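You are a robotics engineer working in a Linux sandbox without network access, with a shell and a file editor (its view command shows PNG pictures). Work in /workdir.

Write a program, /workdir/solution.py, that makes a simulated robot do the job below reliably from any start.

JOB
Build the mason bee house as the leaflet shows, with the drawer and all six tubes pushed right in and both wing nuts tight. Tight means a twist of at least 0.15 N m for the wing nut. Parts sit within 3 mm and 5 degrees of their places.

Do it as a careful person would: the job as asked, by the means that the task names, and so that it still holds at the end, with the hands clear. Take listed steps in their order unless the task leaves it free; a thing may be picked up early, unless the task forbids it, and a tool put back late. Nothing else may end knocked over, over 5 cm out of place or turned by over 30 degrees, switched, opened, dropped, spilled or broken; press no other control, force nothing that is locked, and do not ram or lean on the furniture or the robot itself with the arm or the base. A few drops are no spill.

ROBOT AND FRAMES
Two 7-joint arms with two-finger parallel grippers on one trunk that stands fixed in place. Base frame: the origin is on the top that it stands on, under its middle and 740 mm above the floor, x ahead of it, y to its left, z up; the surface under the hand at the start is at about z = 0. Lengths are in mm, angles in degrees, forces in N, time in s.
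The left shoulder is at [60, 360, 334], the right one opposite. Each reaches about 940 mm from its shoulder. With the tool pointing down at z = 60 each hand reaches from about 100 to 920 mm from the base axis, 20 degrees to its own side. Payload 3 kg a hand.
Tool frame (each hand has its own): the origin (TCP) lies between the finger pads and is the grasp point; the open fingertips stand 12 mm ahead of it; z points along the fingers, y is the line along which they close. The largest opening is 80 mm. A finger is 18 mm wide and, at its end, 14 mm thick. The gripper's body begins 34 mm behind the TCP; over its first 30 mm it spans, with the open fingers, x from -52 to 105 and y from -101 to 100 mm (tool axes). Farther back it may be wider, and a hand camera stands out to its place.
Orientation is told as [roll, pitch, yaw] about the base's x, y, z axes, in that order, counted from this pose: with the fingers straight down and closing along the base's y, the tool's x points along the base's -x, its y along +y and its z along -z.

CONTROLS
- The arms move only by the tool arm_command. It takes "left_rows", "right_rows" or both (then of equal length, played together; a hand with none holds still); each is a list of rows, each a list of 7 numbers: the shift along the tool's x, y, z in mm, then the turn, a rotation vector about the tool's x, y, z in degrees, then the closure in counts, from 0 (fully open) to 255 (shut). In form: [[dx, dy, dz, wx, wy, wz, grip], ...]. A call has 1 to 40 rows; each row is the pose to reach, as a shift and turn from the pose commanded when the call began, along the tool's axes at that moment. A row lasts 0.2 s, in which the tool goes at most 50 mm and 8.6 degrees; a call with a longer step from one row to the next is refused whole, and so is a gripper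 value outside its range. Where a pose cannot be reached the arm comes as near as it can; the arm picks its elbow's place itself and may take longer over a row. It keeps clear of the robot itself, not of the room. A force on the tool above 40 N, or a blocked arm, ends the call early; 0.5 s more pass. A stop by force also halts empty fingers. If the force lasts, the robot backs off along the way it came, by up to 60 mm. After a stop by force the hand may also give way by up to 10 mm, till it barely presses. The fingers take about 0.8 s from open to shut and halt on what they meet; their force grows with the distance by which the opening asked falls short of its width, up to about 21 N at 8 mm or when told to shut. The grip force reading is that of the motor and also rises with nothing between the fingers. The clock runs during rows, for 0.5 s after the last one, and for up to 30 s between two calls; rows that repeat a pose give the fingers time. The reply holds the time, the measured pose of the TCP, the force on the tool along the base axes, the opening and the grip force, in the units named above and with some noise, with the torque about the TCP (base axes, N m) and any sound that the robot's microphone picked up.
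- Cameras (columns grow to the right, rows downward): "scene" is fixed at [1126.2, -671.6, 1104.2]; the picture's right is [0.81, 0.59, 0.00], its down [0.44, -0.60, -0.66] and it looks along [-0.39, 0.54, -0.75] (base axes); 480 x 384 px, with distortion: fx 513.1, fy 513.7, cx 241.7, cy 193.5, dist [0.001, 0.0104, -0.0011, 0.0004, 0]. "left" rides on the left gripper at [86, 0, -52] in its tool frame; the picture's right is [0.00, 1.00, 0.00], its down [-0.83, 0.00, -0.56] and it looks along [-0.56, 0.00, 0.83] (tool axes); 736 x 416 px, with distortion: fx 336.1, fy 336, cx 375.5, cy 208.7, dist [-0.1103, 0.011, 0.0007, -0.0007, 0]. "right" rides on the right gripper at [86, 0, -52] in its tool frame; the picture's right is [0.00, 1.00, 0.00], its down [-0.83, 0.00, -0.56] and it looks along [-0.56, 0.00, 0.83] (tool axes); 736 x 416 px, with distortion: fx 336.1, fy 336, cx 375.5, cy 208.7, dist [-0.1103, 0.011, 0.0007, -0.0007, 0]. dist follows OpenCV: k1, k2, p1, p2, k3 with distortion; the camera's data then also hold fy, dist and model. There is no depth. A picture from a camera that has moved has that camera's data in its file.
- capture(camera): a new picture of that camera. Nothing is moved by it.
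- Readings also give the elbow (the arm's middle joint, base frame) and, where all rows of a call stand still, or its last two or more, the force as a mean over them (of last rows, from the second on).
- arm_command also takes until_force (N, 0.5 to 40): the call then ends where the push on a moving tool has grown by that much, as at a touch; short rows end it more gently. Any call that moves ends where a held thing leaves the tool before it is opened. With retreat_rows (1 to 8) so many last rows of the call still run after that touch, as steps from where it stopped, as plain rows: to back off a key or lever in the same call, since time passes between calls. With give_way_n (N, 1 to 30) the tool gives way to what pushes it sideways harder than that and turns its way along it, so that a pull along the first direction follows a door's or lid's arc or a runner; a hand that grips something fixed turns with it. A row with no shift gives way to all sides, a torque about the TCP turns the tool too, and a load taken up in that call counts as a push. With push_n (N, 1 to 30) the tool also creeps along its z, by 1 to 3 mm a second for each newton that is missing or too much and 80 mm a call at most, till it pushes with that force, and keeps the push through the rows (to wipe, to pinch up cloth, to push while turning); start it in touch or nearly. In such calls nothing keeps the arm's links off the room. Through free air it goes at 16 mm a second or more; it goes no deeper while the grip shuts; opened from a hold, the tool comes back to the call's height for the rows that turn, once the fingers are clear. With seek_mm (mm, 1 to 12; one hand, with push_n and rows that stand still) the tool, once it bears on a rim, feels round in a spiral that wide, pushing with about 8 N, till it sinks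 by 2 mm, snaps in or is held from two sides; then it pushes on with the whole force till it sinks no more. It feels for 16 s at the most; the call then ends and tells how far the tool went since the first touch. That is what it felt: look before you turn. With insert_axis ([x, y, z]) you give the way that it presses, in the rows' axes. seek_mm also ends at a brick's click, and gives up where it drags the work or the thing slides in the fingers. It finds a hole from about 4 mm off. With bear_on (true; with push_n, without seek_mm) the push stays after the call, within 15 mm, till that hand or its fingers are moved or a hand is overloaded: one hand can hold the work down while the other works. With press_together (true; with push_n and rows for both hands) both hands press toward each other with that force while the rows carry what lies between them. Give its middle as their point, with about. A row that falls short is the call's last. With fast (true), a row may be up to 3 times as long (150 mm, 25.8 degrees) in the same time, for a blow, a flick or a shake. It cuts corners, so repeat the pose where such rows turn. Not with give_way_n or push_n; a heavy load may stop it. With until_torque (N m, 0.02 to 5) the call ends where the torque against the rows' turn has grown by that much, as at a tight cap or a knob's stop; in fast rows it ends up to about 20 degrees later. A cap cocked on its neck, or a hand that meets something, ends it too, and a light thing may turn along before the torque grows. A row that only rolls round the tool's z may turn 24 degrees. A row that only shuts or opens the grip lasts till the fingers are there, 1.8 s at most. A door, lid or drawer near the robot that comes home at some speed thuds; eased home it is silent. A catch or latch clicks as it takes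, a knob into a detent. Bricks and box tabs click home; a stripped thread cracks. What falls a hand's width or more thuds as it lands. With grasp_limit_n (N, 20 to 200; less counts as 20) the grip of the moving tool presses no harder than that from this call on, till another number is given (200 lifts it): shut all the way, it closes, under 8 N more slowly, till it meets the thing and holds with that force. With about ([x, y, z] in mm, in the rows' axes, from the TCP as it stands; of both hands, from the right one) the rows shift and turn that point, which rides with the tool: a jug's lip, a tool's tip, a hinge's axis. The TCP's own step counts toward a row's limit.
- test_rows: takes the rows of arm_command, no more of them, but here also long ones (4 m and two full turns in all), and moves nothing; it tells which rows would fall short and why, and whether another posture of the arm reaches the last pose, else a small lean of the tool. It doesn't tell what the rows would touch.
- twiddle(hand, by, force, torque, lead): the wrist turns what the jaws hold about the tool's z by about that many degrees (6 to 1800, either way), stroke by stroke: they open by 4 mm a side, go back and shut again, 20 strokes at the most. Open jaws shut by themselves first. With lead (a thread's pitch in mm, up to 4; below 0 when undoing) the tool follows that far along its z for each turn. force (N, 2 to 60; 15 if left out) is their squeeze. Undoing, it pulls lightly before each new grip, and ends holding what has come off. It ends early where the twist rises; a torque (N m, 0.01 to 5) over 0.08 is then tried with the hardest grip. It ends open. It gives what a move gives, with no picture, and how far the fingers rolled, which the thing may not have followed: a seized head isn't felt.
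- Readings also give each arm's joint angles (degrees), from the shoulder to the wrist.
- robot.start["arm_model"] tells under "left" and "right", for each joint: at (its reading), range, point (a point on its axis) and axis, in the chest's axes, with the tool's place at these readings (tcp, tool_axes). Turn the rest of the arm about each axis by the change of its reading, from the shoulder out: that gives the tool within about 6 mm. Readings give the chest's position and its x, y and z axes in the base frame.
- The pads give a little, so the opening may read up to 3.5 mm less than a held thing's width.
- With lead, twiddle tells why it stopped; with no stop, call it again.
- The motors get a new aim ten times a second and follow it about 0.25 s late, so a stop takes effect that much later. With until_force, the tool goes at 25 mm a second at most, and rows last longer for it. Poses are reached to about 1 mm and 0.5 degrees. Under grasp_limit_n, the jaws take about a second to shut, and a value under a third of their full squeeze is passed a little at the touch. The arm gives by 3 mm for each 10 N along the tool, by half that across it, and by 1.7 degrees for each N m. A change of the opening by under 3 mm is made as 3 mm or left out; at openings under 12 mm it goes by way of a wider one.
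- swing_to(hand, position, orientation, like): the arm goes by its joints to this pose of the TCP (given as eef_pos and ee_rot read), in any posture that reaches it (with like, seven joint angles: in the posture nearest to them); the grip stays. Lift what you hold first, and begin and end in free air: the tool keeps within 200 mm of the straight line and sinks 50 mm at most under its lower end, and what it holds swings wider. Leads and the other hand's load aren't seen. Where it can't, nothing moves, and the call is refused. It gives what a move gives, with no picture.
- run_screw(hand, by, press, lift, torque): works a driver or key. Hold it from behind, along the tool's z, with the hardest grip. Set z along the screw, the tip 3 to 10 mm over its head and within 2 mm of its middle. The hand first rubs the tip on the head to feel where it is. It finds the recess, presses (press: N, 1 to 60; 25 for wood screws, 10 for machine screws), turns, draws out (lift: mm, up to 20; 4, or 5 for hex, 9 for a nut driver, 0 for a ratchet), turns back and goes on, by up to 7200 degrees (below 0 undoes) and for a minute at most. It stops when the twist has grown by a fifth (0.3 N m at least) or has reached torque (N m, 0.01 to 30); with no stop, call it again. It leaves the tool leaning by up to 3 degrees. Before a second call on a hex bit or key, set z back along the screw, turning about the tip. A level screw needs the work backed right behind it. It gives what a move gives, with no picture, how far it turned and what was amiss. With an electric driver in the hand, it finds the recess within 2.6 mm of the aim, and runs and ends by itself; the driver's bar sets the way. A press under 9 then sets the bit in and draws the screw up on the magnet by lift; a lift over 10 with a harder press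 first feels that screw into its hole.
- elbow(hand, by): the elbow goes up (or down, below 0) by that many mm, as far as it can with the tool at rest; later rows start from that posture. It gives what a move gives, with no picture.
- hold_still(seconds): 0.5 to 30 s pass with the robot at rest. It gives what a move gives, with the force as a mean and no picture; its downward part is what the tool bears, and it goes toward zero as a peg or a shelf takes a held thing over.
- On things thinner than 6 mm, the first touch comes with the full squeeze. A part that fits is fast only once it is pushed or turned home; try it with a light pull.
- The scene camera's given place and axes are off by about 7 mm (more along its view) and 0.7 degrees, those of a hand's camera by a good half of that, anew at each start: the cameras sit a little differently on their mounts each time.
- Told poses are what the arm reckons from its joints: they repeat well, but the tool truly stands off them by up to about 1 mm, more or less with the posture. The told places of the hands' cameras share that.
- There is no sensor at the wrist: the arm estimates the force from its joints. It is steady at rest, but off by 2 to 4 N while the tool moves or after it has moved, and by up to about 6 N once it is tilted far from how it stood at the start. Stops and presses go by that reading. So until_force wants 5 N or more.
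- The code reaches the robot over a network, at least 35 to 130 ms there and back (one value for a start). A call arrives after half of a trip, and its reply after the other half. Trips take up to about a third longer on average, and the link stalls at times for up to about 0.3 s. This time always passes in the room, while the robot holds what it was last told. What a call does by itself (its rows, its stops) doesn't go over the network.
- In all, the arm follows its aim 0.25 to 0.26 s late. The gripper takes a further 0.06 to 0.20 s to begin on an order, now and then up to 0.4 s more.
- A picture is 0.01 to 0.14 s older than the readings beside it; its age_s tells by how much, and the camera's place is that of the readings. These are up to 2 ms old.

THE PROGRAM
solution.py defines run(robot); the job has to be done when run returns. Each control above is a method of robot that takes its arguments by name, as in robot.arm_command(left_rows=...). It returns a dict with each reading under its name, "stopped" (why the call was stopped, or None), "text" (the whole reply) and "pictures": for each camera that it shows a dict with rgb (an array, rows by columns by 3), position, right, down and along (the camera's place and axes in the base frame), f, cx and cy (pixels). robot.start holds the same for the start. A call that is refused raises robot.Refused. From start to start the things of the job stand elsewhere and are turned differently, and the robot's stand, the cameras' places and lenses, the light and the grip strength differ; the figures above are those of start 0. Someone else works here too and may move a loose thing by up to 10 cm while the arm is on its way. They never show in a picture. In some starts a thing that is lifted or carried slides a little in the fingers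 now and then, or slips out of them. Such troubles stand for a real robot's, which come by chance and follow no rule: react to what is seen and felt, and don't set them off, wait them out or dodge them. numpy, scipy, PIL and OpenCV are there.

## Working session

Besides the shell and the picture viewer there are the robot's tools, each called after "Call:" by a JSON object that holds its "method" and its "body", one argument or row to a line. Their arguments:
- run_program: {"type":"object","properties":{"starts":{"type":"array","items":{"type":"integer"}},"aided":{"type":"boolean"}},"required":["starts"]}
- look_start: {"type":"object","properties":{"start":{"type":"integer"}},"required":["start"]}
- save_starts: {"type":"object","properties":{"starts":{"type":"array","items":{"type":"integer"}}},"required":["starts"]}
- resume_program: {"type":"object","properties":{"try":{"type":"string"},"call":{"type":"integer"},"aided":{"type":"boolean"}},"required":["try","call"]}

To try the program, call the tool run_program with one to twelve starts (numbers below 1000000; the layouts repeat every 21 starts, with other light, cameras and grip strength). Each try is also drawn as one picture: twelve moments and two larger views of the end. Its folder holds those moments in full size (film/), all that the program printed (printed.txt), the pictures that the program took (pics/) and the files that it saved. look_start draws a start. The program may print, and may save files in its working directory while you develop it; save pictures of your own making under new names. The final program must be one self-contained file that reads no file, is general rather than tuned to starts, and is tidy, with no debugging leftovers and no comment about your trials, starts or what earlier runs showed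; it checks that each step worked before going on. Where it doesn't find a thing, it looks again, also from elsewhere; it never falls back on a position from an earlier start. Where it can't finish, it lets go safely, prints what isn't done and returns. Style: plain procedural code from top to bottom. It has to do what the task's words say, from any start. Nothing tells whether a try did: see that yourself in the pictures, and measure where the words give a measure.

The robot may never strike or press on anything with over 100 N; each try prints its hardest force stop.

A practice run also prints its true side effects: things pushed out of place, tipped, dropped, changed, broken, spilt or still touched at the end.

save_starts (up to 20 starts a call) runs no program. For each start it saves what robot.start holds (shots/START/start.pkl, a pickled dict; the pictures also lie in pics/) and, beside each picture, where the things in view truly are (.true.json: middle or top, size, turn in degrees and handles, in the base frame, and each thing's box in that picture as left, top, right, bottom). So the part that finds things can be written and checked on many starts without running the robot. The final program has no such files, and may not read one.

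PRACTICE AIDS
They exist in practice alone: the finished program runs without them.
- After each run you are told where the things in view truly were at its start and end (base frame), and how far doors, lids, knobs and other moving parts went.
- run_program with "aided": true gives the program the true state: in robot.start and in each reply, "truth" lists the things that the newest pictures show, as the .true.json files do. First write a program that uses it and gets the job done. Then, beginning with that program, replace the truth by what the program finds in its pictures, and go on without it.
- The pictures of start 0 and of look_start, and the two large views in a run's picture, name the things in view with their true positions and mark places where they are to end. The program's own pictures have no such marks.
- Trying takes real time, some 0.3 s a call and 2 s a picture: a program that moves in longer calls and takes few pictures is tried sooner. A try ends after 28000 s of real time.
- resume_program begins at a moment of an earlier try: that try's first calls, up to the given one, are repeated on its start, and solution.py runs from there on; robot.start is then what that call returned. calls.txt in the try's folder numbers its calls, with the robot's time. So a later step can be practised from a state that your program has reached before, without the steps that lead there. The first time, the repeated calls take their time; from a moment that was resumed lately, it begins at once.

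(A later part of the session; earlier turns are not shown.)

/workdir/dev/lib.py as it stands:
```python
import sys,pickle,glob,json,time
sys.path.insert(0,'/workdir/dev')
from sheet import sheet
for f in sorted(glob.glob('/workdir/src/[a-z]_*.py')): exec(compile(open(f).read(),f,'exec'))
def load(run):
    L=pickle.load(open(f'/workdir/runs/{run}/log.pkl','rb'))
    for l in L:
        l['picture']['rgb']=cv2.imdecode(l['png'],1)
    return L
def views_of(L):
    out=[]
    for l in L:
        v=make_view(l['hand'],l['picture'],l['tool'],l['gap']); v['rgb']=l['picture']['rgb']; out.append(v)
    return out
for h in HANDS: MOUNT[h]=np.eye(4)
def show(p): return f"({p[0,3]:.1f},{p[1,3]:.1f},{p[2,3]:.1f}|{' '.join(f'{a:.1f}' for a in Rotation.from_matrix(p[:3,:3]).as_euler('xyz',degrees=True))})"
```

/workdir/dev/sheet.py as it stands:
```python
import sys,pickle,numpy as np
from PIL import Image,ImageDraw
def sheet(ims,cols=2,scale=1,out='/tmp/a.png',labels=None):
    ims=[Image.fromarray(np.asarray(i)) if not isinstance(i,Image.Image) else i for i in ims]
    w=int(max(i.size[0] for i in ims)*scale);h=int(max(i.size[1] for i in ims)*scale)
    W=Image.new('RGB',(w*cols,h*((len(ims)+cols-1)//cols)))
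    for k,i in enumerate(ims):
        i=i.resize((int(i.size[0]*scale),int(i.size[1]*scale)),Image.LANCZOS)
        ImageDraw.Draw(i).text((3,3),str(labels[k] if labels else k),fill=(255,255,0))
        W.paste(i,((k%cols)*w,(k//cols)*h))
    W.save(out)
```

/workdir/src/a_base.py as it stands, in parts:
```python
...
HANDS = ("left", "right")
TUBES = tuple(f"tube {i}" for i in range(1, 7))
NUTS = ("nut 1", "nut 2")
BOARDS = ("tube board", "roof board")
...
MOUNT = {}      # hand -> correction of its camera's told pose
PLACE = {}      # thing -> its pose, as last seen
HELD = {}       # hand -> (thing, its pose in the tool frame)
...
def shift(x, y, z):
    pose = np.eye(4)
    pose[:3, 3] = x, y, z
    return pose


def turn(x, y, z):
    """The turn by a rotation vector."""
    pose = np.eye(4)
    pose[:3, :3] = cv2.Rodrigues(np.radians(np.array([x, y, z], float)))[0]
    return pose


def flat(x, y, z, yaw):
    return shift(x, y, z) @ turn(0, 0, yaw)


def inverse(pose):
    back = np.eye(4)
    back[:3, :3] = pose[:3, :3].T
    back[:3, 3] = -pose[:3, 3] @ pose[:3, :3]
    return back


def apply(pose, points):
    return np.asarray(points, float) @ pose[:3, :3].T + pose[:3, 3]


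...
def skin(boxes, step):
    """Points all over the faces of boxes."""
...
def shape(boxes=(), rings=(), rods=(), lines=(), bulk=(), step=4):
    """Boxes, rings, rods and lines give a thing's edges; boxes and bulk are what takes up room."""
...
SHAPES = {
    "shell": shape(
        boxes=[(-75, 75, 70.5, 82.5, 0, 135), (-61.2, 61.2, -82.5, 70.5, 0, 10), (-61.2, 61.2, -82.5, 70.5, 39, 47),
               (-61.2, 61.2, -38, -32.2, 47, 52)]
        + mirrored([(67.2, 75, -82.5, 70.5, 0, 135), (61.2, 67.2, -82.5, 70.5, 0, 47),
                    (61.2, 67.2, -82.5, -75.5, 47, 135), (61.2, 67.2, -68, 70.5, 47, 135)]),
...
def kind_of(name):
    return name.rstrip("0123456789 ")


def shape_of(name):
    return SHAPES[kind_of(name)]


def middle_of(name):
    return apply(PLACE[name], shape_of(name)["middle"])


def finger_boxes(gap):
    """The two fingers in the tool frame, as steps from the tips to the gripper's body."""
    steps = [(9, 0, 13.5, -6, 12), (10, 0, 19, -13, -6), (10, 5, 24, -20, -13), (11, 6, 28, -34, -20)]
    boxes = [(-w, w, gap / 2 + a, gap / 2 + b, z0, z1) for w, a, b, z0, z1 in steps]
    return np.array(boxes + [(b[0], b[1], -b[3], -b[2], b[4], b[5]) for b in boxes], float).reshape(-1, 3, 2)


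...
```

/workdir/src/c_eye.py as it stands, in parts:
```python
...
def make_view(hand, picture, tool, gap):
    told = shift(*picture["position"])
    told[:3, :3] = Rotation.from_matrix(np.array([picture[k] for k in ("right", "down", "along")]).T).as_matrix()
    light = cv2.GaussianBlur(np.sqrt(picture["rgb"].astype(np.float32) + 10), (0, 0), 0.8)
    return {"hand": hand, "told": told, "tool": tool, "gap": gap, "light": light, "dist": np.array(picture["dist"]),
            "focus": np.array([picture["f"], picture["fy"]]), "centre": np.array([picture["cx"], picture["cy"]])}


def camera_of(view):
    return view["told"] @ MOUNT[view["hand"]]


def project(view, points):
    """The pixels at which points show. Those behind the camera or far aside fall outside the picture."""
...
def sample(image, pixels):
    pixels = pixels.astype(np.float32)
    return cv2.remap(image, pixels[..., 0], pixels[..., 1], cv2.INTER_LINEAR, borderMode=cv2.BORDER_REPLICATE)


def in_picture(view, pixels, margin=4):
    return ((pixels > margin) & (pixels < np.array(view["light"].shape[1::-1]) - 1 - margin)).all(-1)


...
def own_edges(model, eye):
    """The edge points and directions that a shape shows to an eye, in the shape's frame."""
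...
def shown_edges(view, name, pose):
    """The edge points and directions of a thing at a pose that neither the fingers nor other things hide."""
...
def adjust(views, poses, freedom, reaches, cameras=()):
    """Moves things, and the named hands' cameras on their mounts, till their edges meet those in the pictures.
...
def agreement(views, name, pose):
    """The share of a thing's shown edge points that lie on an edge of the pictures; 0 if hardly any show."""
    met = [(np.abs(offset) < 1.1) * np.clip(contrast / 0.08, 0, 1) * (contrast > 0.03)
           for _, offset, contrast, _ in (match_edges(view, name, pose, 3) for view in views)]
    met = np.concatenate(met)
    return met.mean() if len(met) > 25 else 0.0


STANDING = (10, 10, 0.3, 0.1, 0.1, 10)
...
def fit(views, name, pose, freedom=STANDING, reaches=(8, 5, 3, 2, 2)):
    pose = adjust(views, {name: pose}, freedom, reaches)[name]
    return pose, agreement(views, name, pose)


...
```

View /tmp/a.png

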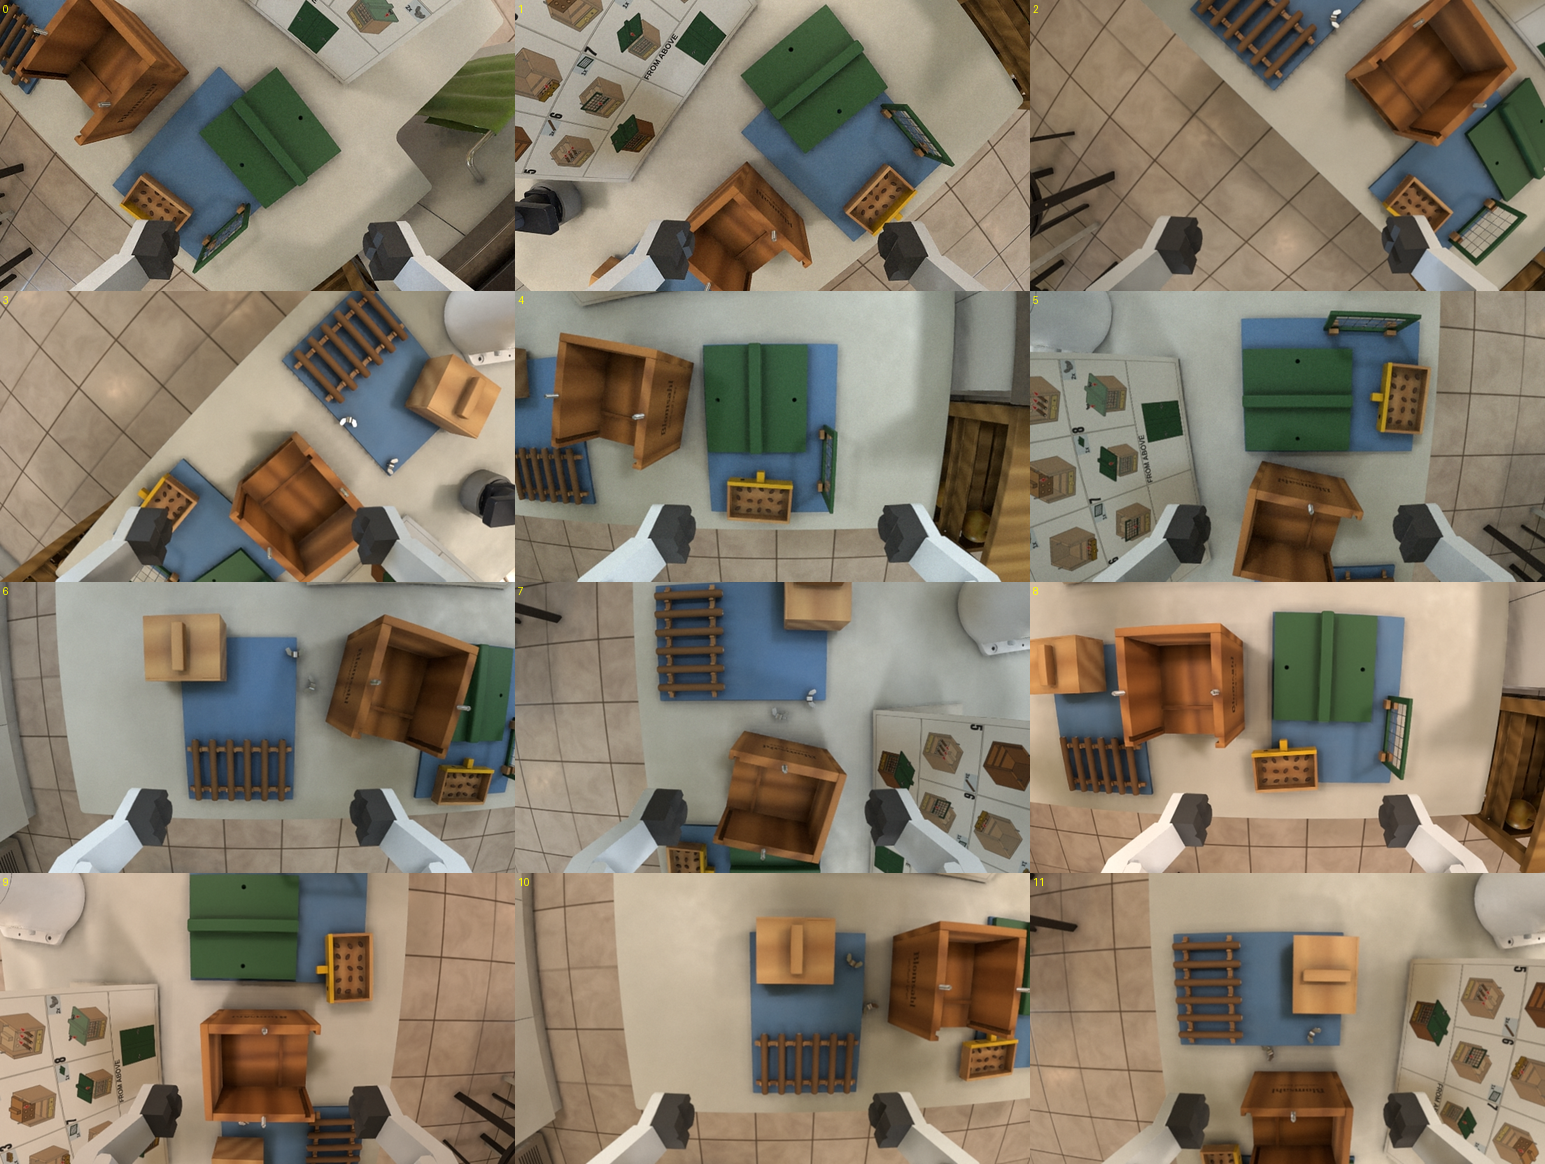

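```bash
cd /workdir; cat > dev/truth.py <<'EOF'

TRUE_NAMES={"bee house shell":"shell","cocoon drawer":"drawer","nest block":"block","nest tube":"tube","bird guard":"guard","bee house roof":"roof","wing nut":"nut","bee roof board":"roof board","nest tube board":"tube board","bee house leaflet":"leaflet"}
def true_pose(t):
    k=TRUE_NAMES[t['name']]; x,y,z=t['centre']
    if k=='leaflet': return flat(x,y,0,t['yaw'])@shift(0,-96,0)@turn(-28,0,0)
    if k=='tube': return flat(x,y,z+0.5,t['yaw'])
    if k=='nut':
        return flat(x,y,z,t['yaw'])@turn(90 if t['tilt']>45 else 0,0,0)@shift(0,0,-8.5)
    return flat(x,y,z-t['size'][2]/2,t['yaw'])
def true_places(things):
    out={}; seen=[]
    for t in things:
        if t['name'] not in TRUE_NAMES: continue
        k=TRUE_NAMES[t['name']]
        if any(s[0]==k and np.linalg.norm(np.subtract(s[1],t['centre']))<8 for s in seen): continue
        seen.append((k,t['centre']))
        n=k+' %d'%sum(s[0]==k for s in seen) if k in('tube','nut') else k
        out[n]=true_pose(t)
    return out
EOF
cat >> dev/lib.py <<'EOF'
exec(open('/workdir/dev/truth.py').read())
def truth(start):
    th=[]
    for f in glob.glob(f'/workdir/shots/{start%21}/pics/*.true.json'): th+=json.load(open(f))['things']
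    return true_places(th)
def draw(v,poses,scale=1,crop=None,col=(255,0,255)):
    im=cv2.resize(v['rgb'],None,fx=scale,fy=scale,interpolation=cv2.INTER_CUBIC) if scale!=1 else v['rgb'].copy()
    for n,p in poses.items():
        pts,_=shown_edges(v,n,p)
        for x,y in (project(v,pts)+0.5)*scale-0.5:
            cv2.circle(im,(int(round(x)),int(round(y))),0 if scale<2 else 1,col,-1)
    if crop is not None:
        x,y,w,h=[int(c*scale) for c in crop]; x=max(0,min(x,im.shape[1]-w)); y=max(0,min(y,im.shape[0]-h)); im=im[y:y+h,x:x+w]
    return im
EOF
python3 - <<'EOF'
exec(open('/workdir/dev/lib.py').read())
ims=[]
for r in (1,18,9,12):
    V=views_of(load(f'007_start{r}')); T=truth(r); PLACE.clear(); PLACE.update(T)
    for h in HANDS: MOUNT[h]=np.eye(4)
    t=time.time()
    big={n:T[n] for n in ('shell','roof','block','tube board','roof board') if n in T}
    PLACE.update(adjust(V,big,STANDING,(8,5,3,2,2),HANDS)); print(r,time.time()-t,[show(MOUNT[h]) for h in HANDS])
    for n in T:
        if n[:3]=='nut' or n in TUBES[1:]: continue
        p,a=fit(V,n,PLACE[n]); PLACE[n]=p
        print('  ',n,show(inverse(T[n])@p),round(a,2))
    ims+=[draw(V[i],PLACE) for i in (1,4)]
sheet(ims[:4],2)
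EOF
```

```text
1 0.5194416046142578 ['(4.4,3.8,0.7|0.2 0.2 -0.0)', '(-3.3,2.1,2.7|-0.2 -0.1 0.0)']
   shell (0.7,-0.4,0.1|-0.2 -0.1 0.6) 0.89
   drawer (-0.5,-0.5,0.0|-0.0 -0.0 0.4) 0.89
   block (-0.2,0.4,0.3|0.2 -0.0 -0.4) 0.89
   tube 1 (-0.5,0.6,-0.5|0.0 -0.0 0.2) 0.85
   guard (1.2,-0.5,-0.2|-0.1 -0.0 0.5) 0.87
   roof (-1.0,-0.3,0.4|0.0 0.1 0.1) 0.8
   roof board (-0.1,0.8,-0.3|0.2 0.0 0.1) 0.95
   tube board (-0.3,0.3,-0.6|0.3 -0.1 0.1) 0.99
18 0.4730339050292969 ['(-2.9,-0.5,5.4|-0.3 -0.3 -0.4)', '(0.6,2.0,2.5|0.3 0.2 0.2)']
   shell (-0.9,0.8,0.2|-0.1 0.2 -0.4) 0.83
   drawer (0.1,1.5,0.2|-0.2 -0.0 0.4) 0.87
   block (-1.3,-1.5,-0.2|-0.1 -0.1 -0.2) 0.9
   tube 1 (-0.9,-0.2,-0.1|-0.0 -0.0 0.0) 0.93
   guard (0.5,0.2,-0.6|-0.0 -0.0 0.2) 0.77
   roof (-0.2,0.4,0.2|0.0 -0.1 -0.3) 0.94
   roof board (-0.7,0.9,-0.3|-0.1 0.2 0.1) 0.94
   leaflet (1.1,2.5,-0.8|0.2 -0.1 -0.3) 0.77
9 0.513150691986084 ['(-2.9,2.7,4.9|-0.1 -0.3 0.0)', '(0.9,6.1,1.1|0.1 0.0 0.0)']
   shell (0.3,-1.0,0.1|-0.0 0.0 -0.1) 0.9
   drawer (-0.3,0.6,-0.1|0.0 0.1 0.3) 0.91
   block (0.1,0.1,-0.2|-0.3 -0.0 0.2) 0.93
   tube 1 (-0.3,0.8,-0.3|0.0 0.0 -0.0) 0.86
   guard (-0.7,0.2,-0.3|-0.1 -0.1 0.3) 0.77
   roof (-0.3,-0.3,1.0|0.0 0.2 -0.0) 0.87
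   tube board (0.1,-0.0,-0.2|0.0 -0.1 -0.2) 0.99
   roof board (-0.3,-1.0,-0.7|-0.0 0.2 0.1) 0.96
12 0.49774646759033203 ['(0.2,0.1,-5.3|-0.5 -0.4 -0.4)', '(-1.7,-1.5,-0.6|-0.2 0.2 -0.0)']
   shell (-0.0,-0.1,0.3|-0.1 -0.1 0.0) 0.91
   drawer (0.1,0.4,0.0|0.0 0.1 0.1) 0.9
   block (-0.2,-1.2,-0.2|-0.0 0.1 -0.5) 0.93
   tube 1 (-0.6,0.1,-0.5|0.0 -0.0 0.1) 0.84
   guard (-0.6,-1.0,-0.2|-0.0 -0.0 0.6) 0.88
   roof (0.2,-0.0,0.6|0.1 -0.1 0.2) 0.85
   tube board (-0.4,-0.4,-0.7|0.0 -0.1 -0.0) 0.98
   roof board (0.5,-0.7,-0.2|0.0 0.0 0.4) 0.96
```

View /tmp/a.png

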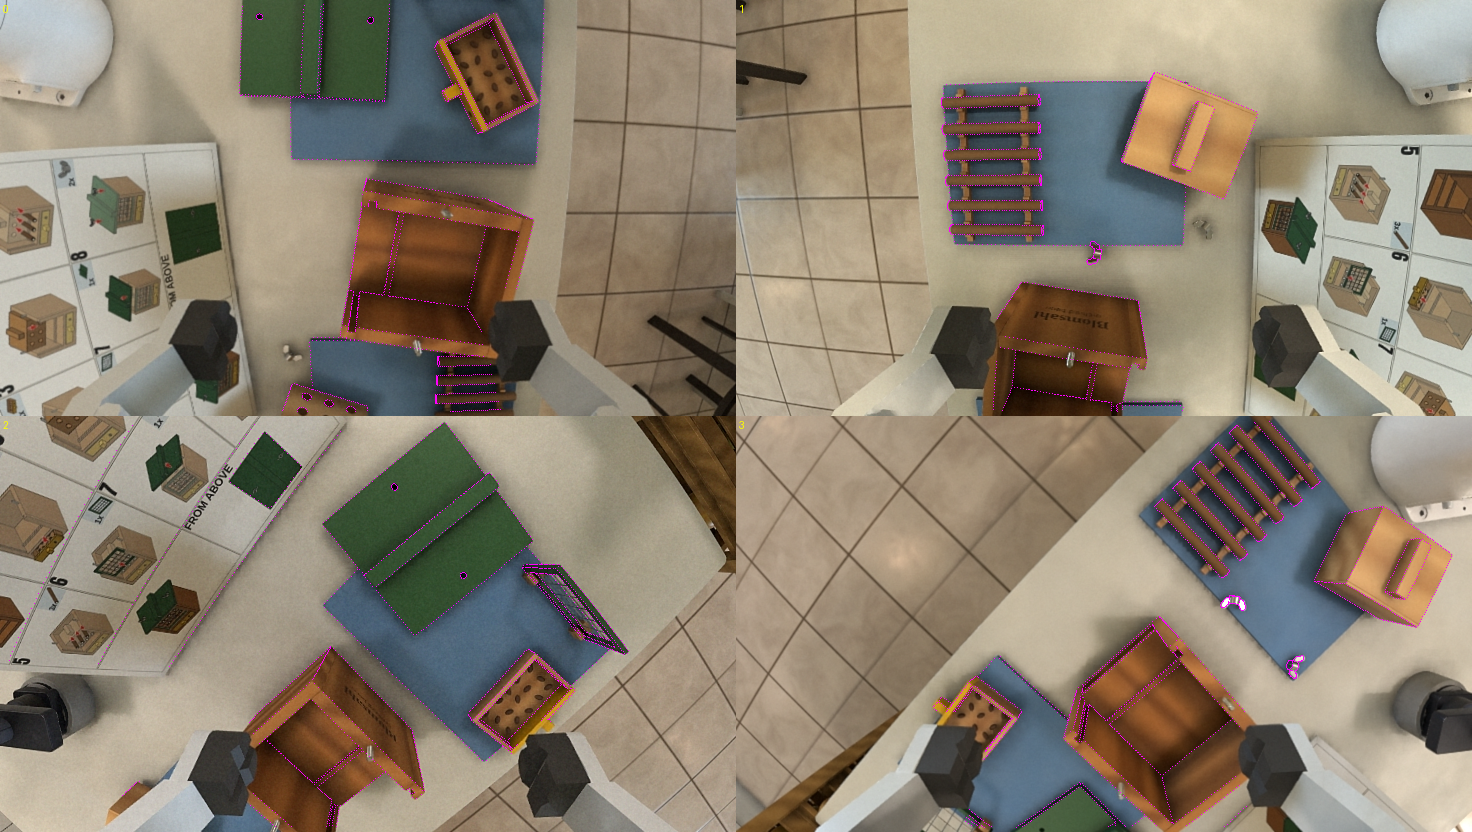

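```bash
cd /workdir; python3 - <<'EOF'
exec(open('/workdir/dev/lib.py').read())
def white(rgb):
    c=cv2.blur(rgb,(5,5))[:300:4,::4].reshape(-1,3).astype(float)+1
    lg=np.log(c); uv=lg[:,[0,2]]-lg[:,[1]]
    ok=(np.abs(uv).max(1)<0.3)&(c.max(1)<252)
    ok&=c[:,1]>np.percentile(c[ok,1],50)
    return np.median(c[ok],0)
P={'shell':[(x,y,135) for x in (-70,70) for y in range(-60,70,10)],'shell in':[(x,y,47) for x in (-30,0,30) for y in range(-60,50,10)],'block':[(x,y,66) for x in (-50,-30,30,50) for y in range(-40,41,10)],
'roof':[(x,y,10) for x in (-80,-40,40,80) for y in (-80,-40,40,80)],'drawer':[(x,-26.5,25.6) for x in range(-50,51,10)],'drawer in':[(x,46,23.8) for x in range(-50,51,10)],'guard':[(x,0,87) for x in range(-60,61,10)],'tube 2':[(0,y,5) for y in range(-50,51,10)],'roof board':[(x,y,8) for x in range(-110,111,20) for y in range(-150,151,30)]}
for r in (1,18,9,12):
    V=views_of(load(f'007_start{r}')); T=truth(r); PLACE.clear(); PLACE.update(T)
    for h in HANDS: MOUNT[h]=np.eye(4)
    big={n:T[n] for n in ('shell','roof','block','tube board','roof board') if n in T}
    PLACE.update(adjust(V,big,STANDING,(8,5,3,2,2),HANDS))
    W=[white(v['rgb']) for v in V]; print(r,[np.round(w).astype(int).tolist() for w in W])
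    for k,pts in P.items():
        n=k.replace(' in',''); out=[]
        for v,w in zip(V,W):
            px=project(v,apply(PLACE[n],pts)); px=px[in_picture(v,px)&(px[:,1]<295)]
            if len(px)<len(pts)*0.9: continue
            c=np.log((sample(v['rgb'],px[None])[0]+8.)/(w+8)); m=np.median(c,0)
            out.append(f"[{m[0]-m[1]:.2f} {m[2]-m[1]:.2f} {m[1]:.1f}]")
        print('  ',k,*out[:4])
EOF
```

```text
1 [[160, 149, 127], [180, 168, 145], [173, 161, 138], [213, 201, 170], [190, 184, 157], [203, 198, 169]]
   shell [0.37 -0.45 -0.5]
   shell in [0.42 -0.40 -0.9] [0.42 -0.42 -1.0] [0.43 -0.44 -0.9] [0.37 -0.51 -0.9]
   block [0.24 -0.34 -0.4] [0.23 -0.32 -0.2] [0.27 -0.31 -0.3]
   roof [-0.38 -0.28 -0.6]
   drawer [0.23 -1.19 -0.1] [0.23 -1.25 -0.2] [0.22 -1.24 -0.1]
   drawer in [0.23 -0.30 -0.4] [0.22 -0.30 -0.2]
   guard
   tube 2 [0.24 -0.27 -1.0] [0.29 -0.30 -0.7] [0.29 -0.29 -0.9]
   roof board [-0.26 0.15 -0.7]
18 [[180, 171, 151], [172, 164, 148], [185, 176, 158], [156, 137, 113], [180, 164, 143], [187, 172, 151]]
   shell [0.36 -0.46 -0.6]
   shell in [0.43 -0.46 -0.9] [0.36 -0.42 -0.7]
   block [0.19 -0.28 -0.0] [0.21 -0.29 -0.1]
   roof [-0.43 -0.36 -0.7] [-0.40 -0.37 -0.7] [-0.40 -0.32 -0.7]
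   drawer
   drawer in [0.22 -0.28 -0.2]
   guard [-0.40 -0.37 -0.8] [-0.42 -0.37 -0.7]
   tube 2 [0.26 -0.31 -0.6] [0.25 -0.30 -0.7]
   roof board [-0.22 0.15 -0.6] [-0.20 0.19 -0.6]
9 [[174, 178, 167], [156, 157, 146], [179, 181, 169], [168, 170, 162], [159, 157, 147], [139, 137, 128]]
   shell [0.38 -0.46 -0.6] [0.38 -0.40 -0.7]
   shell in [0.40 -0.52 -1.0] [0.44 -0.63 -1.1]
   block [0.22 -0.27 -0.2]
   roof [-0.43 -0.30 -0.7] [-0.44 -0.31 -0.7] [-0.42 -0.30 -0.6] [-0.10 -0.35 -0.8]
   drawer [0.23 -1.26 -0.2] [0.23 -1.32 -0.1] [0.22 -1.31 -0.1] [0.23 -1.22 -0.2]
   drawer in [0.22 -0.32 -0.2] [0.24 -0.35 -0.2]
   guard [-0.43 -0.35 -0.7] [-0.36 -0.29 -0.7]
   tube 2 [0.27 -0.27 -0.9] [0.24 -0.33 -0.7] [0.28 -0.32 -0.7]
   roof board [-0.35 -0.24 -0.7] [-0.37 -0.26 -0.7] [-0.34 -0.26 -0.6]
12 [[208, 186, 162], [193, 175, 155], [220, 196, 171], [191, 176, 151], [182, 166, 143], [177, 159, 138]]
   shell [0.34 -0.43 -0.5] [0.38 -0.39 -0.6]
   shell in [0.41 -0.39 -0.8] [0.42 -0.40 -0.9] [0.41 -0.37 -0.9] [0.38 -0.52 -0.8]
   block [0.23 -0.36 -0.4] [0.21 -0.29 -0.1] [0.20 -0.33 -0.2]
   roof [-0.39 -0.27 -0.6] [-0.36 -0.31 -0.7] [-0.38 -0.29 -0.6]
   drawer [0.23 -1.33 -0.1] [0.24 -1.41 -0.2] [0.22 -1.32 -0.1] [0.23 -1.17 -0.1]
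   drawer in [0.24 -0.37 -0.3] [0.22 -0.34 -0.2] [0.23 -0.31 -0.2]
   guard [-0.41 -0.32 -0.6]
   tube 2 [0.28 -0.34 -1.0] [0.28 -0.32 -0.7] [0.26 -0.33 -0.8]
   roof board [-0.34 -0.25 -0.6]
```

```bash
cd /workdir; python3 - <<'EOF'
import re
s=open('src/a_base.py').read()
s=s.replace('''PLACE = {} ''','''WHITE = {}      # hand -> the tint in which its camera shows the table
PLACE = {} ''',1)
open('src/a_base.py','w').write(s)
s=open('src/c_eye.py').read()
s=s.replace('''    return {"hand": hand, "told": told, "tool": tool, "gap": gap, "light": light, "dist": np.array(picture["dist"]),
            "focus": np.array([picture["f"], picture["fy"]]), "centre": np.array([picture["cx"], picture["cy"]])}''',
'''    tint = 2 * np.log(light[..., [0, 2]] / light[..., [1]])
    return {"hand": hand, "told": told, "tool": tool, "gap": gap, "light": light, "tint": tint,
            "focus": np.array([picture["f"], picture["fy"]]), "centre": np.array([picture["cx"], picture["cy"]]),
            "dist": np.array(picture["dist"])}''')
open('src/c_eye.py','w').write(s)
EOF
cat > src/d_find.py <<'EOF'


# ---------------------------------------------------------------- finding things
# A thing is sought by its level edges and its colours, in plans that the pictures give of these levels.

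CELL = 2.5
ORANGE, PALE, BROWN = (0.38, -0.44), (0.22, -0.3), (0.27, -0.3)      # log(red / green), log(blue / green)
GREEN, YELLOW, BLUE = (-0.39, -0.3), (0.23, -1.15), (-0.25, 0.16)


def patch(xs, ys, z):
    return np.array([(x, y, z) for x in xs for y in ys], float)


# kind -> height of its origin at rest, the turn after which it looks the same, levels of its edges, its colours
LOOKS = {
    "shell": (0, 360, (135,), [(ORANGE, patch((-70, 70), range(-70, 80, 20), 135)),
                               (ORANGE, patch(range(-50, 51, 20), (76,), 135))]),
    "roof": (8, 180, (10, 25.5), [(GREEN, patch((-80, -40, 40, 80), (-85, -40, 40, 85), 10))]),
    "block": (7, 180, (66, 83.2), [(PALE, patch((-52, -25, 25, 52), (-42, -15, 15, 42), 66))]),
    "drawer": (7, 360, (23.8, 25.6), [(YELLOW, patch(range(-50, 51, 10), (-26.5,), 25.6)),
                                      (PALE, patch(range(-50, 51, 20), (46,), 23.8))]),
    "guard": (8, 180, (87,), [(GREEN, patch(range(-60, 61, 8), (0,), 87))]),
    "tube": (22.5, 180, (0,), [(BROWN, patch((-2, 2), range(-55, 56, 10), 0))]),
    "tube board": (0, 180, (7.5,), [(BLUE, patch((-95, -30, 30, 95), (-145, -70, 0, 70, 145), 7.5))]),
    "roof board": (0, 180, (7.5,), [(BLUE, patch((-110, -40, 40, 110), (-150, -70, 0, 70, 150), 7.5))]),
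    "leaflet": (0, 360, (0, 87.4, 167.8), [(GREEN, patch((80, 100, 120), (13, 23, 33), 44))]),
}
RECLINED = turn(-28, 0, 0)


def table_tint(views):
    """The tint of the brighter, nearly white part of what the views show of the work area."""
    spots = patch(range(250, 600, 8), range(-450, 450, 8), 0)
    tints = []
    for view in views:
        pixels = project(view, spots)
        pixels = pixels[None, in_picture(view, pixels)]
        tint, light = sample(view["tint"], pixels)[0], sample(view["light"], pixels)[0, :, 1]
        plain = np.abs(tint).max(1) < 0.27
        tints.append(tint[plain & (light > np.median(light[plain]))])
    return np.median(np.vstack(tints), 0)


def free_pixels(view, names=(), grow=2):
    """Where the picture shows neither the fingers, nor what they hold, nor the named things."""
    mask = np.full(view["light"].shape[:2], 255, np.uint8)
    covers = [(view["tool"], finger_boxes(view["gap"]))] + [(PLACE[n], shape_of(n)["solid"]) for n in names]
    if view["hand"] in HELD:
        name, grasp = HELD[view["hand"]]
        covers.append((view["tool"] @ grasp, shape_of(name)["solid"]))
    for pose, boxes in covers:
        for box in boxes:
            pixels = project(view, apply(pose, skin([box + [-grow, grow]], 40)))
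            cv2.fillConvexPoly(mask, cv2.convexHull(pixels.astype(np.int32)), 0)
    return (cv2.erode(mask, np.ones((5, 5)), borderValue=0) > 0).astype(np.float32)


def plan_grid(centre, reach):
    steps = [np.arange(-int(r / CELL), int(r / CELL) + 1) * CELL + c for c, r in zip(centre, reach)]
    return np.stack(np.meshgrid(*steps, [0.0], indexing="ij"), -1)[:, :, 0]


def plan_of(views, masks, grid, height, measure):
    """The mean over the views of what a measure gives on a level, seen from above."""
    total, count = 0, 0.3
    for view, mask in zip(views, masks):
        pixels = project(view, grid + (0, 0, height))
        shown = sample(mask, pixels)[..., None]
        total, count = total + shown * measure(view, pixels), count + shown
    return (total / count).astype(np.float32)


def edge_measure(view, pixels):
    """The edges' strength and direction, the latter as twice their angle."""
    plan = np.log(sample(view["light"], pixels))
    a, b = (cv2.Sobel(plan, cv2.CV_32F, *axis) / 2 for axis in ((0, 1), (1, 0)))
    size = np.sqrt((a * a + b * b).sum(2)) + 1e-6
    doubled = np.dstack([(b * b - a * a).sum(2), -2 * (a * b).sum(2)])
    return doubled * (np.minimum(size / 0.2, 1) / size ** 2)[..., None]


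def likeness(tint, colour):
    return np.exp(-0.5 * ((tint - colour) ** 2).sum(-1) / (0.05 + 0.16 * np.linalg.norm(colour)) ** 2)


def candidates(views, name, centre, reach, count, rest=None):
    """The likeliest poses of a thing that stands within reach of a centre, best first."""
    kind = kind_of(name)
    usual, period, levels, colours = LOOKS[kind]
    rest = usual if rest is None else rest
    stance = RECLINED if kind == "leaflet" else np.eye(4)
    points, ways = own_edges(SHAPES[kind], apply(inverse(stance), (0, 0, 1e4)))
    points, ways = apply(stance, points), ways @ stance[:3, :3].T
    level = np.abs(points[:, 2:] - levels)
    chosen = ((level.min(1) < 0.3) & (np.abs(ways[:, 2]) < 0.1)).nonzero()[0]
    chosen = chosen[np.linspace(0, len(chosen) - 1, 70).astype(int)]
    points, level = points[chosen], level[chosen].argmin(1)
    angles = np.degrees(np.arctan2(ways[chosen, 1], ways[chosen, 0]))
    rim = int(np.linalg.norm(points[:, :2], axis=1).max() / CELL) + 3
    grid = plan_grid(centre, np.add(reach, rim * CELL))
    covers = [n for n in PLACE if n != name and n not in BOARDS + TUBES + NUTS]
    masks = [free_pixels(view, covers, -2) for view in views]
    edges = []
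    for height in levels:
        field = cv2.GaussianBlur(plan_of(views, masks, grid, rest + height, edge_measure), (0, 0), 0.8)
        edges.append([field @ np.float32([np.cos(a), np.sin(a)]) for a in np.radians(np.arange(0, 360, 20))])
    paints = [plan_of(views, masks, grid, rest + spots[0, 2],
                      lambda v, pixels: likeness(sample(v["tint"], pixels) - WHITE[v["hand"]], colour)[..., None])[..., 0]
              for colour, spots in colours]
    rows, columns = np.array(grid.shape[:2]) - 2 * rim
    best, best_yaw = np.full((rows, columns), -9, np.float32), np.zeros((rows, columns))
    painted = np.vstack([spots for _, spots in colours])
    for yaw in range(0, period, 3):
        layers = [[edges[k][int(round((a + yaw) / 10)) % 18] for k, a in zip(level, angles)],
                  [paint for paint, (_, spots) in zip(paints, colours) for _ in spots]]
        score = 0
        for weight, plans, spots in zip((1, 0.5), layers, (points, painted)):
            votes = np.zeros((rows, columns), np.float32)
            for plan, (i, j) in zip(plans, np.round(apply(turn(0, 0, yaw), spots)[:, :2] / CELL).astype(int) + rim):
                votes += plan[i:i + rows, j:j + columns]
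            score = score + weight * votes / len(spots)
        best_yaw[score > best] = yaw
        best = np.maximum(best, score)
    found = []
    for _ in range(count):
        i, j = np.unravel_index(best.argmax(), best.shape)
        found.append((flat(*grid[i + rim, j + rim, :2], rest, best_yaw[i, j]) @ stance, best[i, j]))
        best[max(i - 5, 0):i + 6, max(j - 5, 0):j + 6] = -9
    return found
EOF
cat > /tmp/t.py <<'EOF'
exec(open('/workdir/dev/lib.py').read())
for r in (1,18,9,12):
    V=views_of(load(f'007_start{r}')); T=truth(r); PLACE.clear()
    for h in HANDS: MOUNT[h]=np.eye(4); WHITE[h]=table_tint([v for v in V if v['hand']==h])
    print(r)
    for n in ('shell','roof','block','drawer','guard','leaflet','roof board','tube board','tube 1'):
        t=time.time(); C=candidates(V,n,(430,0),(370,560),8 if n=='tube 1' else 3); t=time.time()-t
        p,a=fit(V,n,C[0][0]); PLACE[n]=p
        print('  ',n,'%.1fs'%t,[round(float(c[1]),2) for c in C],show(inverse(T[n])@p) if n in T else show(p),round(a,2))
EOF
python3 /tmp/t.py
```

```text
1
   shell 0.9s [0.8, 0.65, 0.63] (-1.8,-4.5,2.9|0.1 -0.0 0.7) 0.47
   roof 0.7s [0.87, 0.66, 0.62] (-2.6,-5.9,0.0|0.0 0.0 179.9) 0.44
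   block 0.6s [0.86, 0.62, 0.61] (2.6,-4.6,-0.7|0.0 0.0 0.1) 0.38
   drawer 0.9s [1.02, 0.73, 0.7] (0.8,-4.3,-1.1|-0.0 0.0 0.5) 0.57
   guard 0.4s [0.98, 0.97, 0.91] (20.4,5.3,-0.7|0.0 -0.0 179.8) 0.51
   leaflet 1.3s [0.82, 0.74, 0.68] (279.4,-4.4,-5.2|-27.8 -0.2 92.8) 0.56
   roof board 0.6s [0.53, 0.45, 0.43] (-3.0,5.6,0.1|-0.0 -0.0 -0.1) 0.43
   tube board 0.6s [0.64, 0.53, 0.51] (4.3,4.3,0.3|-0.0 -0.0 0.0) 0.6
   tube 1 0.4s [0.87, 0.81, 0.79, 0.77, 0.75, 0.74, 0.73, 0.73] (-9.7,2.2,-0.3|0.0 -0.0 0.2) 0.54
18
   shell 0.8s [0.83, 0.68, 0.63] (-3.2,-0.1,0.2|-0.1 0.3 -0.1) 0.53
   roof 0.7s [0.92, 0.71, 0.64] (-0.2,4.0,0.4|0.1 0.1 -0.0) 0.51
   block 0.6s [0.93, 0.7, 0.69] (0.5,-2.4,-0.7|-0.0 0.0 180.0) 0.55
   drawer 0.9s [0.93, 0.73, 0.65] (0.1,1.0,-1.0|-0.1 -0.1 0.1) 0.58
   guard 0.4s [0.93, 0.85, 0.74] (1.3,0.9,-0.9|0.0 0.1 0.0) 0.54
   leaflet 1.3s [0.83, 0.73, 0.67] (5.3,5.8,1.0|0.1 0.0 2.2) 0.47
   roof board 0.6s [0.53, 0.46, 0.44] (-502.3,2.7,-0.1|-0.0 0.0 -0.0) 0.64
   tube board 0.5s [0.64, 0.47, 0.45] (262.0,-229.1,0.2|0.0 -0.0 45.0) 0.67
   tube 1 0.4s [1.05, 1.05, 1.04, 1.04, 1.02, 1.01, 0.91, 0.9] (92.8,-2.5,-0.3|-0.0 -0.0 -0.0) 0.7
9
   shell 0.8s [0.79, 0.68, 0.64] (-1.0,-2.5,-2.1|-0.0 0.1 -0.8) 0.4
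   roof 0.7s [0.9, 0.73, 0.7] (4.2,5.1,0.9|0.0 0.0 0.0) 0.46
   block 0.6s [0.89, 0.69, 0.68] (1.2,-1.1,-1.2|0.1 0.0 179.9) 0.4
   drawer 0.8s [0.99, 0.79, 0.77] (-0.3,-2.4,-1.1|0.0 0.1 0.4) 0.53
   guard 0.4s [0.93, 0.89, 0.84] (-0.6,-5.0,-0.4|0.0 -0.0 178.4) 0.43
   leaflet 1.2s [0.83, 0.73, 0.7] (274.9,52.7,-4.3|-27.9 0.0 96.1) 0.51
   roof board 0.6s [0.55, 0.49, 0.45] (4.1,4.0,0.7|0.0 -0.0 -0.0) 0.64
   tube board 0.5s [0.64, 0.46, 0.46] (5.9,1.1,-0.4|0.1 0.0 0.1) 0.48
   tube 1 0.4s [0.91, 0.86, 0.86, 0.84, 0.83, 0.83, 0.82, 0.81] (-5.3,0.4,-0.2|0.0 0.0 -0.0) 0.49
12
   shell 0.7s [0.81, 0.7, 0.64] (2.6,-0.6,-3.8|-0.0 -0.0 -0.1) 0.59
   roof 0.6s [1.02, 0.78, 0.7] (2.8,1.6,-0.8|-0.0 -0.0 0.0) 0.52
   block 0.5s [1.03, 0.7, 0.66] (0.1,-1.3,-0.7|-0.1 0.0 -0.7) 0.75
   drawer 0.8s [1.05, 0.82, 0.76] (-1.6,-3.7,-3.0|-0.1 0.0 -0.3) 0.67
   guard 0.4s [0.86, 0.81, 0.77] (1.1,3.9,-0.6|-0.0 -0.0 -176.7) 0.57
   leaflet 1.2s [0.8, 0.7, 0.69] (265.7,-27.1,-2.7|-27.9 0.5 88.0) 0.59
   roof board 0.6s [0.52, 0.45, 0.44] (3.0,0.3,-0.6|0.0 0.1 -0.1) 0.66
   tube board 0.5s [0.76, 0.59, 0.58] (-0.4,-0.5,-0.7|0.1 0.1 -0.1) 0.75
   tube 1 0.4s [0.87, 0.86, 0.85, 0.83, 0.81, 0.79, 0.77, 0.77] (-0.7,0.7,0.0|0.0 -0.0 0.1) 0.65
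```

```bash
cd /workdir; cat >> src/d_find.py <<'EOF'


def oddity(view, width):
    """How much each pixel differs from the plain table or board round it, and where there is such ground."""
    image = np.uint8(np.clip(view["light"] * 15, 0, 255))
    ground = cv2.medianBlur(image, width).astype(np.float32) + 1
    tint = 2 * np.log(ground[..., [0, 2]] / ground[..., [1]]) - WHITE[view["hand"]]
    plain = (likeness(tint, (0, 0)) > 0.1) | (likeness(tint, BLUE) > 0.03)
    odd = np.linalg.norm(np.log((image + 1.0) / ground), axis=2)
    return np.minimum(odd / 0.2, 1).astype(np.float32), plain


def nut_spots(views, centre, reach, count):
    """Places where something small lies on the table or a board, the most striking first."""
    grid = plan_grid(centre, reach)
    masks = [free_pixels(view, [n for n in PLACE if n not in BOARDS + NUTS]) for view in views]
    for view in views:
        if "odd" not in view:
            span = view["focus"][0] * 55 / camera_of(view)[2, 3]
            odd, plain = oddity(view, min(int(span) // 2 * 2 + 1, 151))
            view["odd"] = cv2.GaussianBlur(odd * plain, (0, 0), 1)
    odd = plan_of(views, masks, grid, 10, lambda view, pixels: sample(view["odd"], pixels)[..., None])[..., 0]
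    odd[distances_to_rack(grid) < 12] = 0
    score = cv2.GaussianBlur(odd, (0, 0), 7 / CELL) - cv2.GaussianBlur(odd, (0, 0), 25 / CELL)
    spots = []
    for _ in range(count):
        i, j = np.unravel_index(score.argmax(), score.shape)
        spots.append((grid[i, j], score[i, j]))
        score[np.linalg.norm(grid - grid[i, j], axis=2) < 22] = -9
    return spots


def distances_to_rack(grid):
    local = apply(inverse(PLACE["tube board"]), grid)
    return np.maximum(np.abs(local[..., 0]) - 96, np.abs(local[..., 1] + 88) - 55)
EOF
cat > /tmp/t.py <<'EOF'
exec(open('/workdir/dev/lib.py').read())
AREA=((430,0),(370,560))
for r in (1,18,9,12):
    V=views_of(load(f'007_start{r}')); T=truth(r); PLACE.clear()
    for h in HANDS: MOUNT[h]=np.eye(4); WHITE[h]=table_tint([v for v in V if v['hand']==h])
    for n in ('shell','roof','block','drawer'): PLACE[n]=candidates(V,n,*AREA,1)[0][0]
    PLACE.update(adjust(V,PLACE,(5,5,2,2,2,3),(12,12,8,5,3,2,2),HANDS))
    for n in ('guard','leaflet'): PLACE[n]=fit(V,n,candidates(V,n,*AREA,1)[0][0])[0]
    for n,(p,s) in zip(TUBES,candidates(V,'tube',*AREA,6)): PLACE[n]=fit(V,n,p)[0]
    c=np.mean([middle_of(n) for n in TUBES],0)
    PLACE['tube board']=fit(V,'tube board',candidates(V,'tube board',c[:2],(110,110),1)[0][0])[0]
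    if apply(inverse(PLACE['tube board']),c)[1]>0: PLACE['tube board']=PLACE['tube board']@turn(0,0,180)
    PLACE['roof board']=fit(V,'roof board',candidates(V,'roof board',middle_of('guard')[:2],(190,190),1)[0][0])[0]
    print(r,[(n,round(agreement(V,n,p),2)) for n,p in PLACE.items()])
    print([(np.round(p[:2]).tolist(),round(float(s),2)) for p,s in nut_spots(V,*AREA,6)],[np.round(apply(T[n],(0,0,8))) for n in NUTS if n in T])
L=pickle.load(open('runs/005_start15/log.pkl','rb'))
ims=[]
for h,rd,pic,tr in L:
    for t in tr or []:
        if t['name']=='wing nut':
            d=np.array(t['centre'])-pic['position']
            if np.linalg.norm(d)<230:
                z=d@pic['along']; x=int(d@pic['right']/z*pic['f']+pic['cx']); y=int(d@pic['down']/z*pic['f']+pic['cy'])
                if 60<x<670 and 55<y<300: ims.append(pic['rgb'][y-55:y+55,x-55:x+55])
print(len(ims)); sheet(ims[:12],6,2)
EOF
python3 /tmp/t.py
```

```text
1 [('shell', np.float32(0.89)), ('roof', np.float64(0.82)), ('block', np.float64(0.89)), ('drawer', np.float64(0.88)), ('guard', np.float64(0.87)), ('leaflet', np.float32(0.84)), ('tube 1', np.float64(0.84)), ('tube 2', np.float64(0.83)), ('tube 3', np.float64(0.88)), ('tube 4', np.float64(0.86)), ('tube 5', np.float64(0.87)), ('tube 6', np.float64(0.88)), ('tube board', np.float64(0.99)), ('roof board', np.float64(0.95))]
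[([638.0, 425.0], 0.46), ([682.0, 188.0], 0.46), ([385.0, 190.0], 0.45), ([368.0, 245.0], 0.44), ([505.0, -65.0], 0.44), ([562.0, 428.0], 0.43)] [array([508., -59.,   7.])]
18 [('shell', np.float32(0.83)), ('roof', np.float64(0.95)), ('block', np.float64(0.75)), ('drawer', np.float32(0.88)), ('guard', np.float64(0.76)), ('leaflet', np.float64(0.68)), ('tube 1', np.float64(0.94)), ('tube 2', np.float64(0.93)), ('tube 3', np.float64(0.93)), ('tube 4', np.float64(0.96)), ('tube 5', np.float64(0.95)), ('tube 6', np.float64(0.95)), ('tube board', np.float64(0.92)), ('roof board', np.float32(0.94))]
[([322.0, -150.0], 0.5), ([238.0, -65.0], 0.48), ([795.0, 422.0], 0.41), ([102.0, -430.0], 0.39), ([228.0, -190.0], 0.37), ([682.0, 538.0], 0.37)] [array([ 322., -153.,   15.]), array([230., -67.,  15.])]
9 [('shell', np.float32(0.9)), ('roof', np.float64(0.85)), ('block', np.float64(0.95)), ('drawer', np.float64(0.91)), ('guard', np.float64(0.77)), ('leaflet', np.float32(0.8)), ('tube 1', np.float64(0.85)), ('tube 2', np.float64(0.86)), ('tube 3', np.float64(0.84)), ('tube 4', np.float64(0.86)), ('tube 5', np.float64(0.81)), ('tube 6', np.float64(0.81)), ('tube board', np.float64(0.99)), ('roof board', np.float64(0.95))]
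[([480.0, -360.0], 0.47), ([422.0, -178.0], 0.46), ([122.0, 302.0], 0.46), ([395.0, 322.0], 0.45), ([478.0, 560.0], 0.44), ([480.0, -338.0], 0.43)] [array([ 475., -144.,    7.]), array([ 418., -174.,   15.])]
12 [('shell', np.float32(0.91)), ('roof', np.float64(0.85)), ('block', np.float64(0.93)), ('drawer', np.float64(0.9)), ('guard', np.float64(0.87)), ('leaflet', np.float64(0.79)), ('tube 1', np.float64(0.83)), ('tube 2', np.float64(0.81)), ('tube 3', np.float64(0.89)), ('tube 4', np.float64(0.84)), ('tube 5', np.float64(0.84)), ('tube 6', np.float64(0.88)), ('tube board', np.float64(0.99)), ('roof board', np.float64(0.97))]
[([495.0, -238.0], 0.48), ([600.0, 432.0], 0.45), ([352.0, 420.0], 0.44), ([520.0, 432.0], 0.43), ([408.0, 172.0], 0.43), ([98.0, -280.0], 0.4)] [array([527., -56.,   7.]), array([443., -94.,  15.])]
0Traceback (most recent call last):
  File "/tmp/t.py", line 25, in <module>
    print(len(ims)); sheet(ims[:12],6,2)
                     ~~~~~^^^^^^^^^^^^^^
  File "/workdir/dev/sheet.py", line 5, in sheet
    w=int(max(i.size[0] for i in ims)*scale);h=int(max(i.size[1] for i in ims)*scale)
          ~~~^^^^^^^^^^^^^^^^^^^^^^^^
ValueError: max() iterable argument is empty
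```

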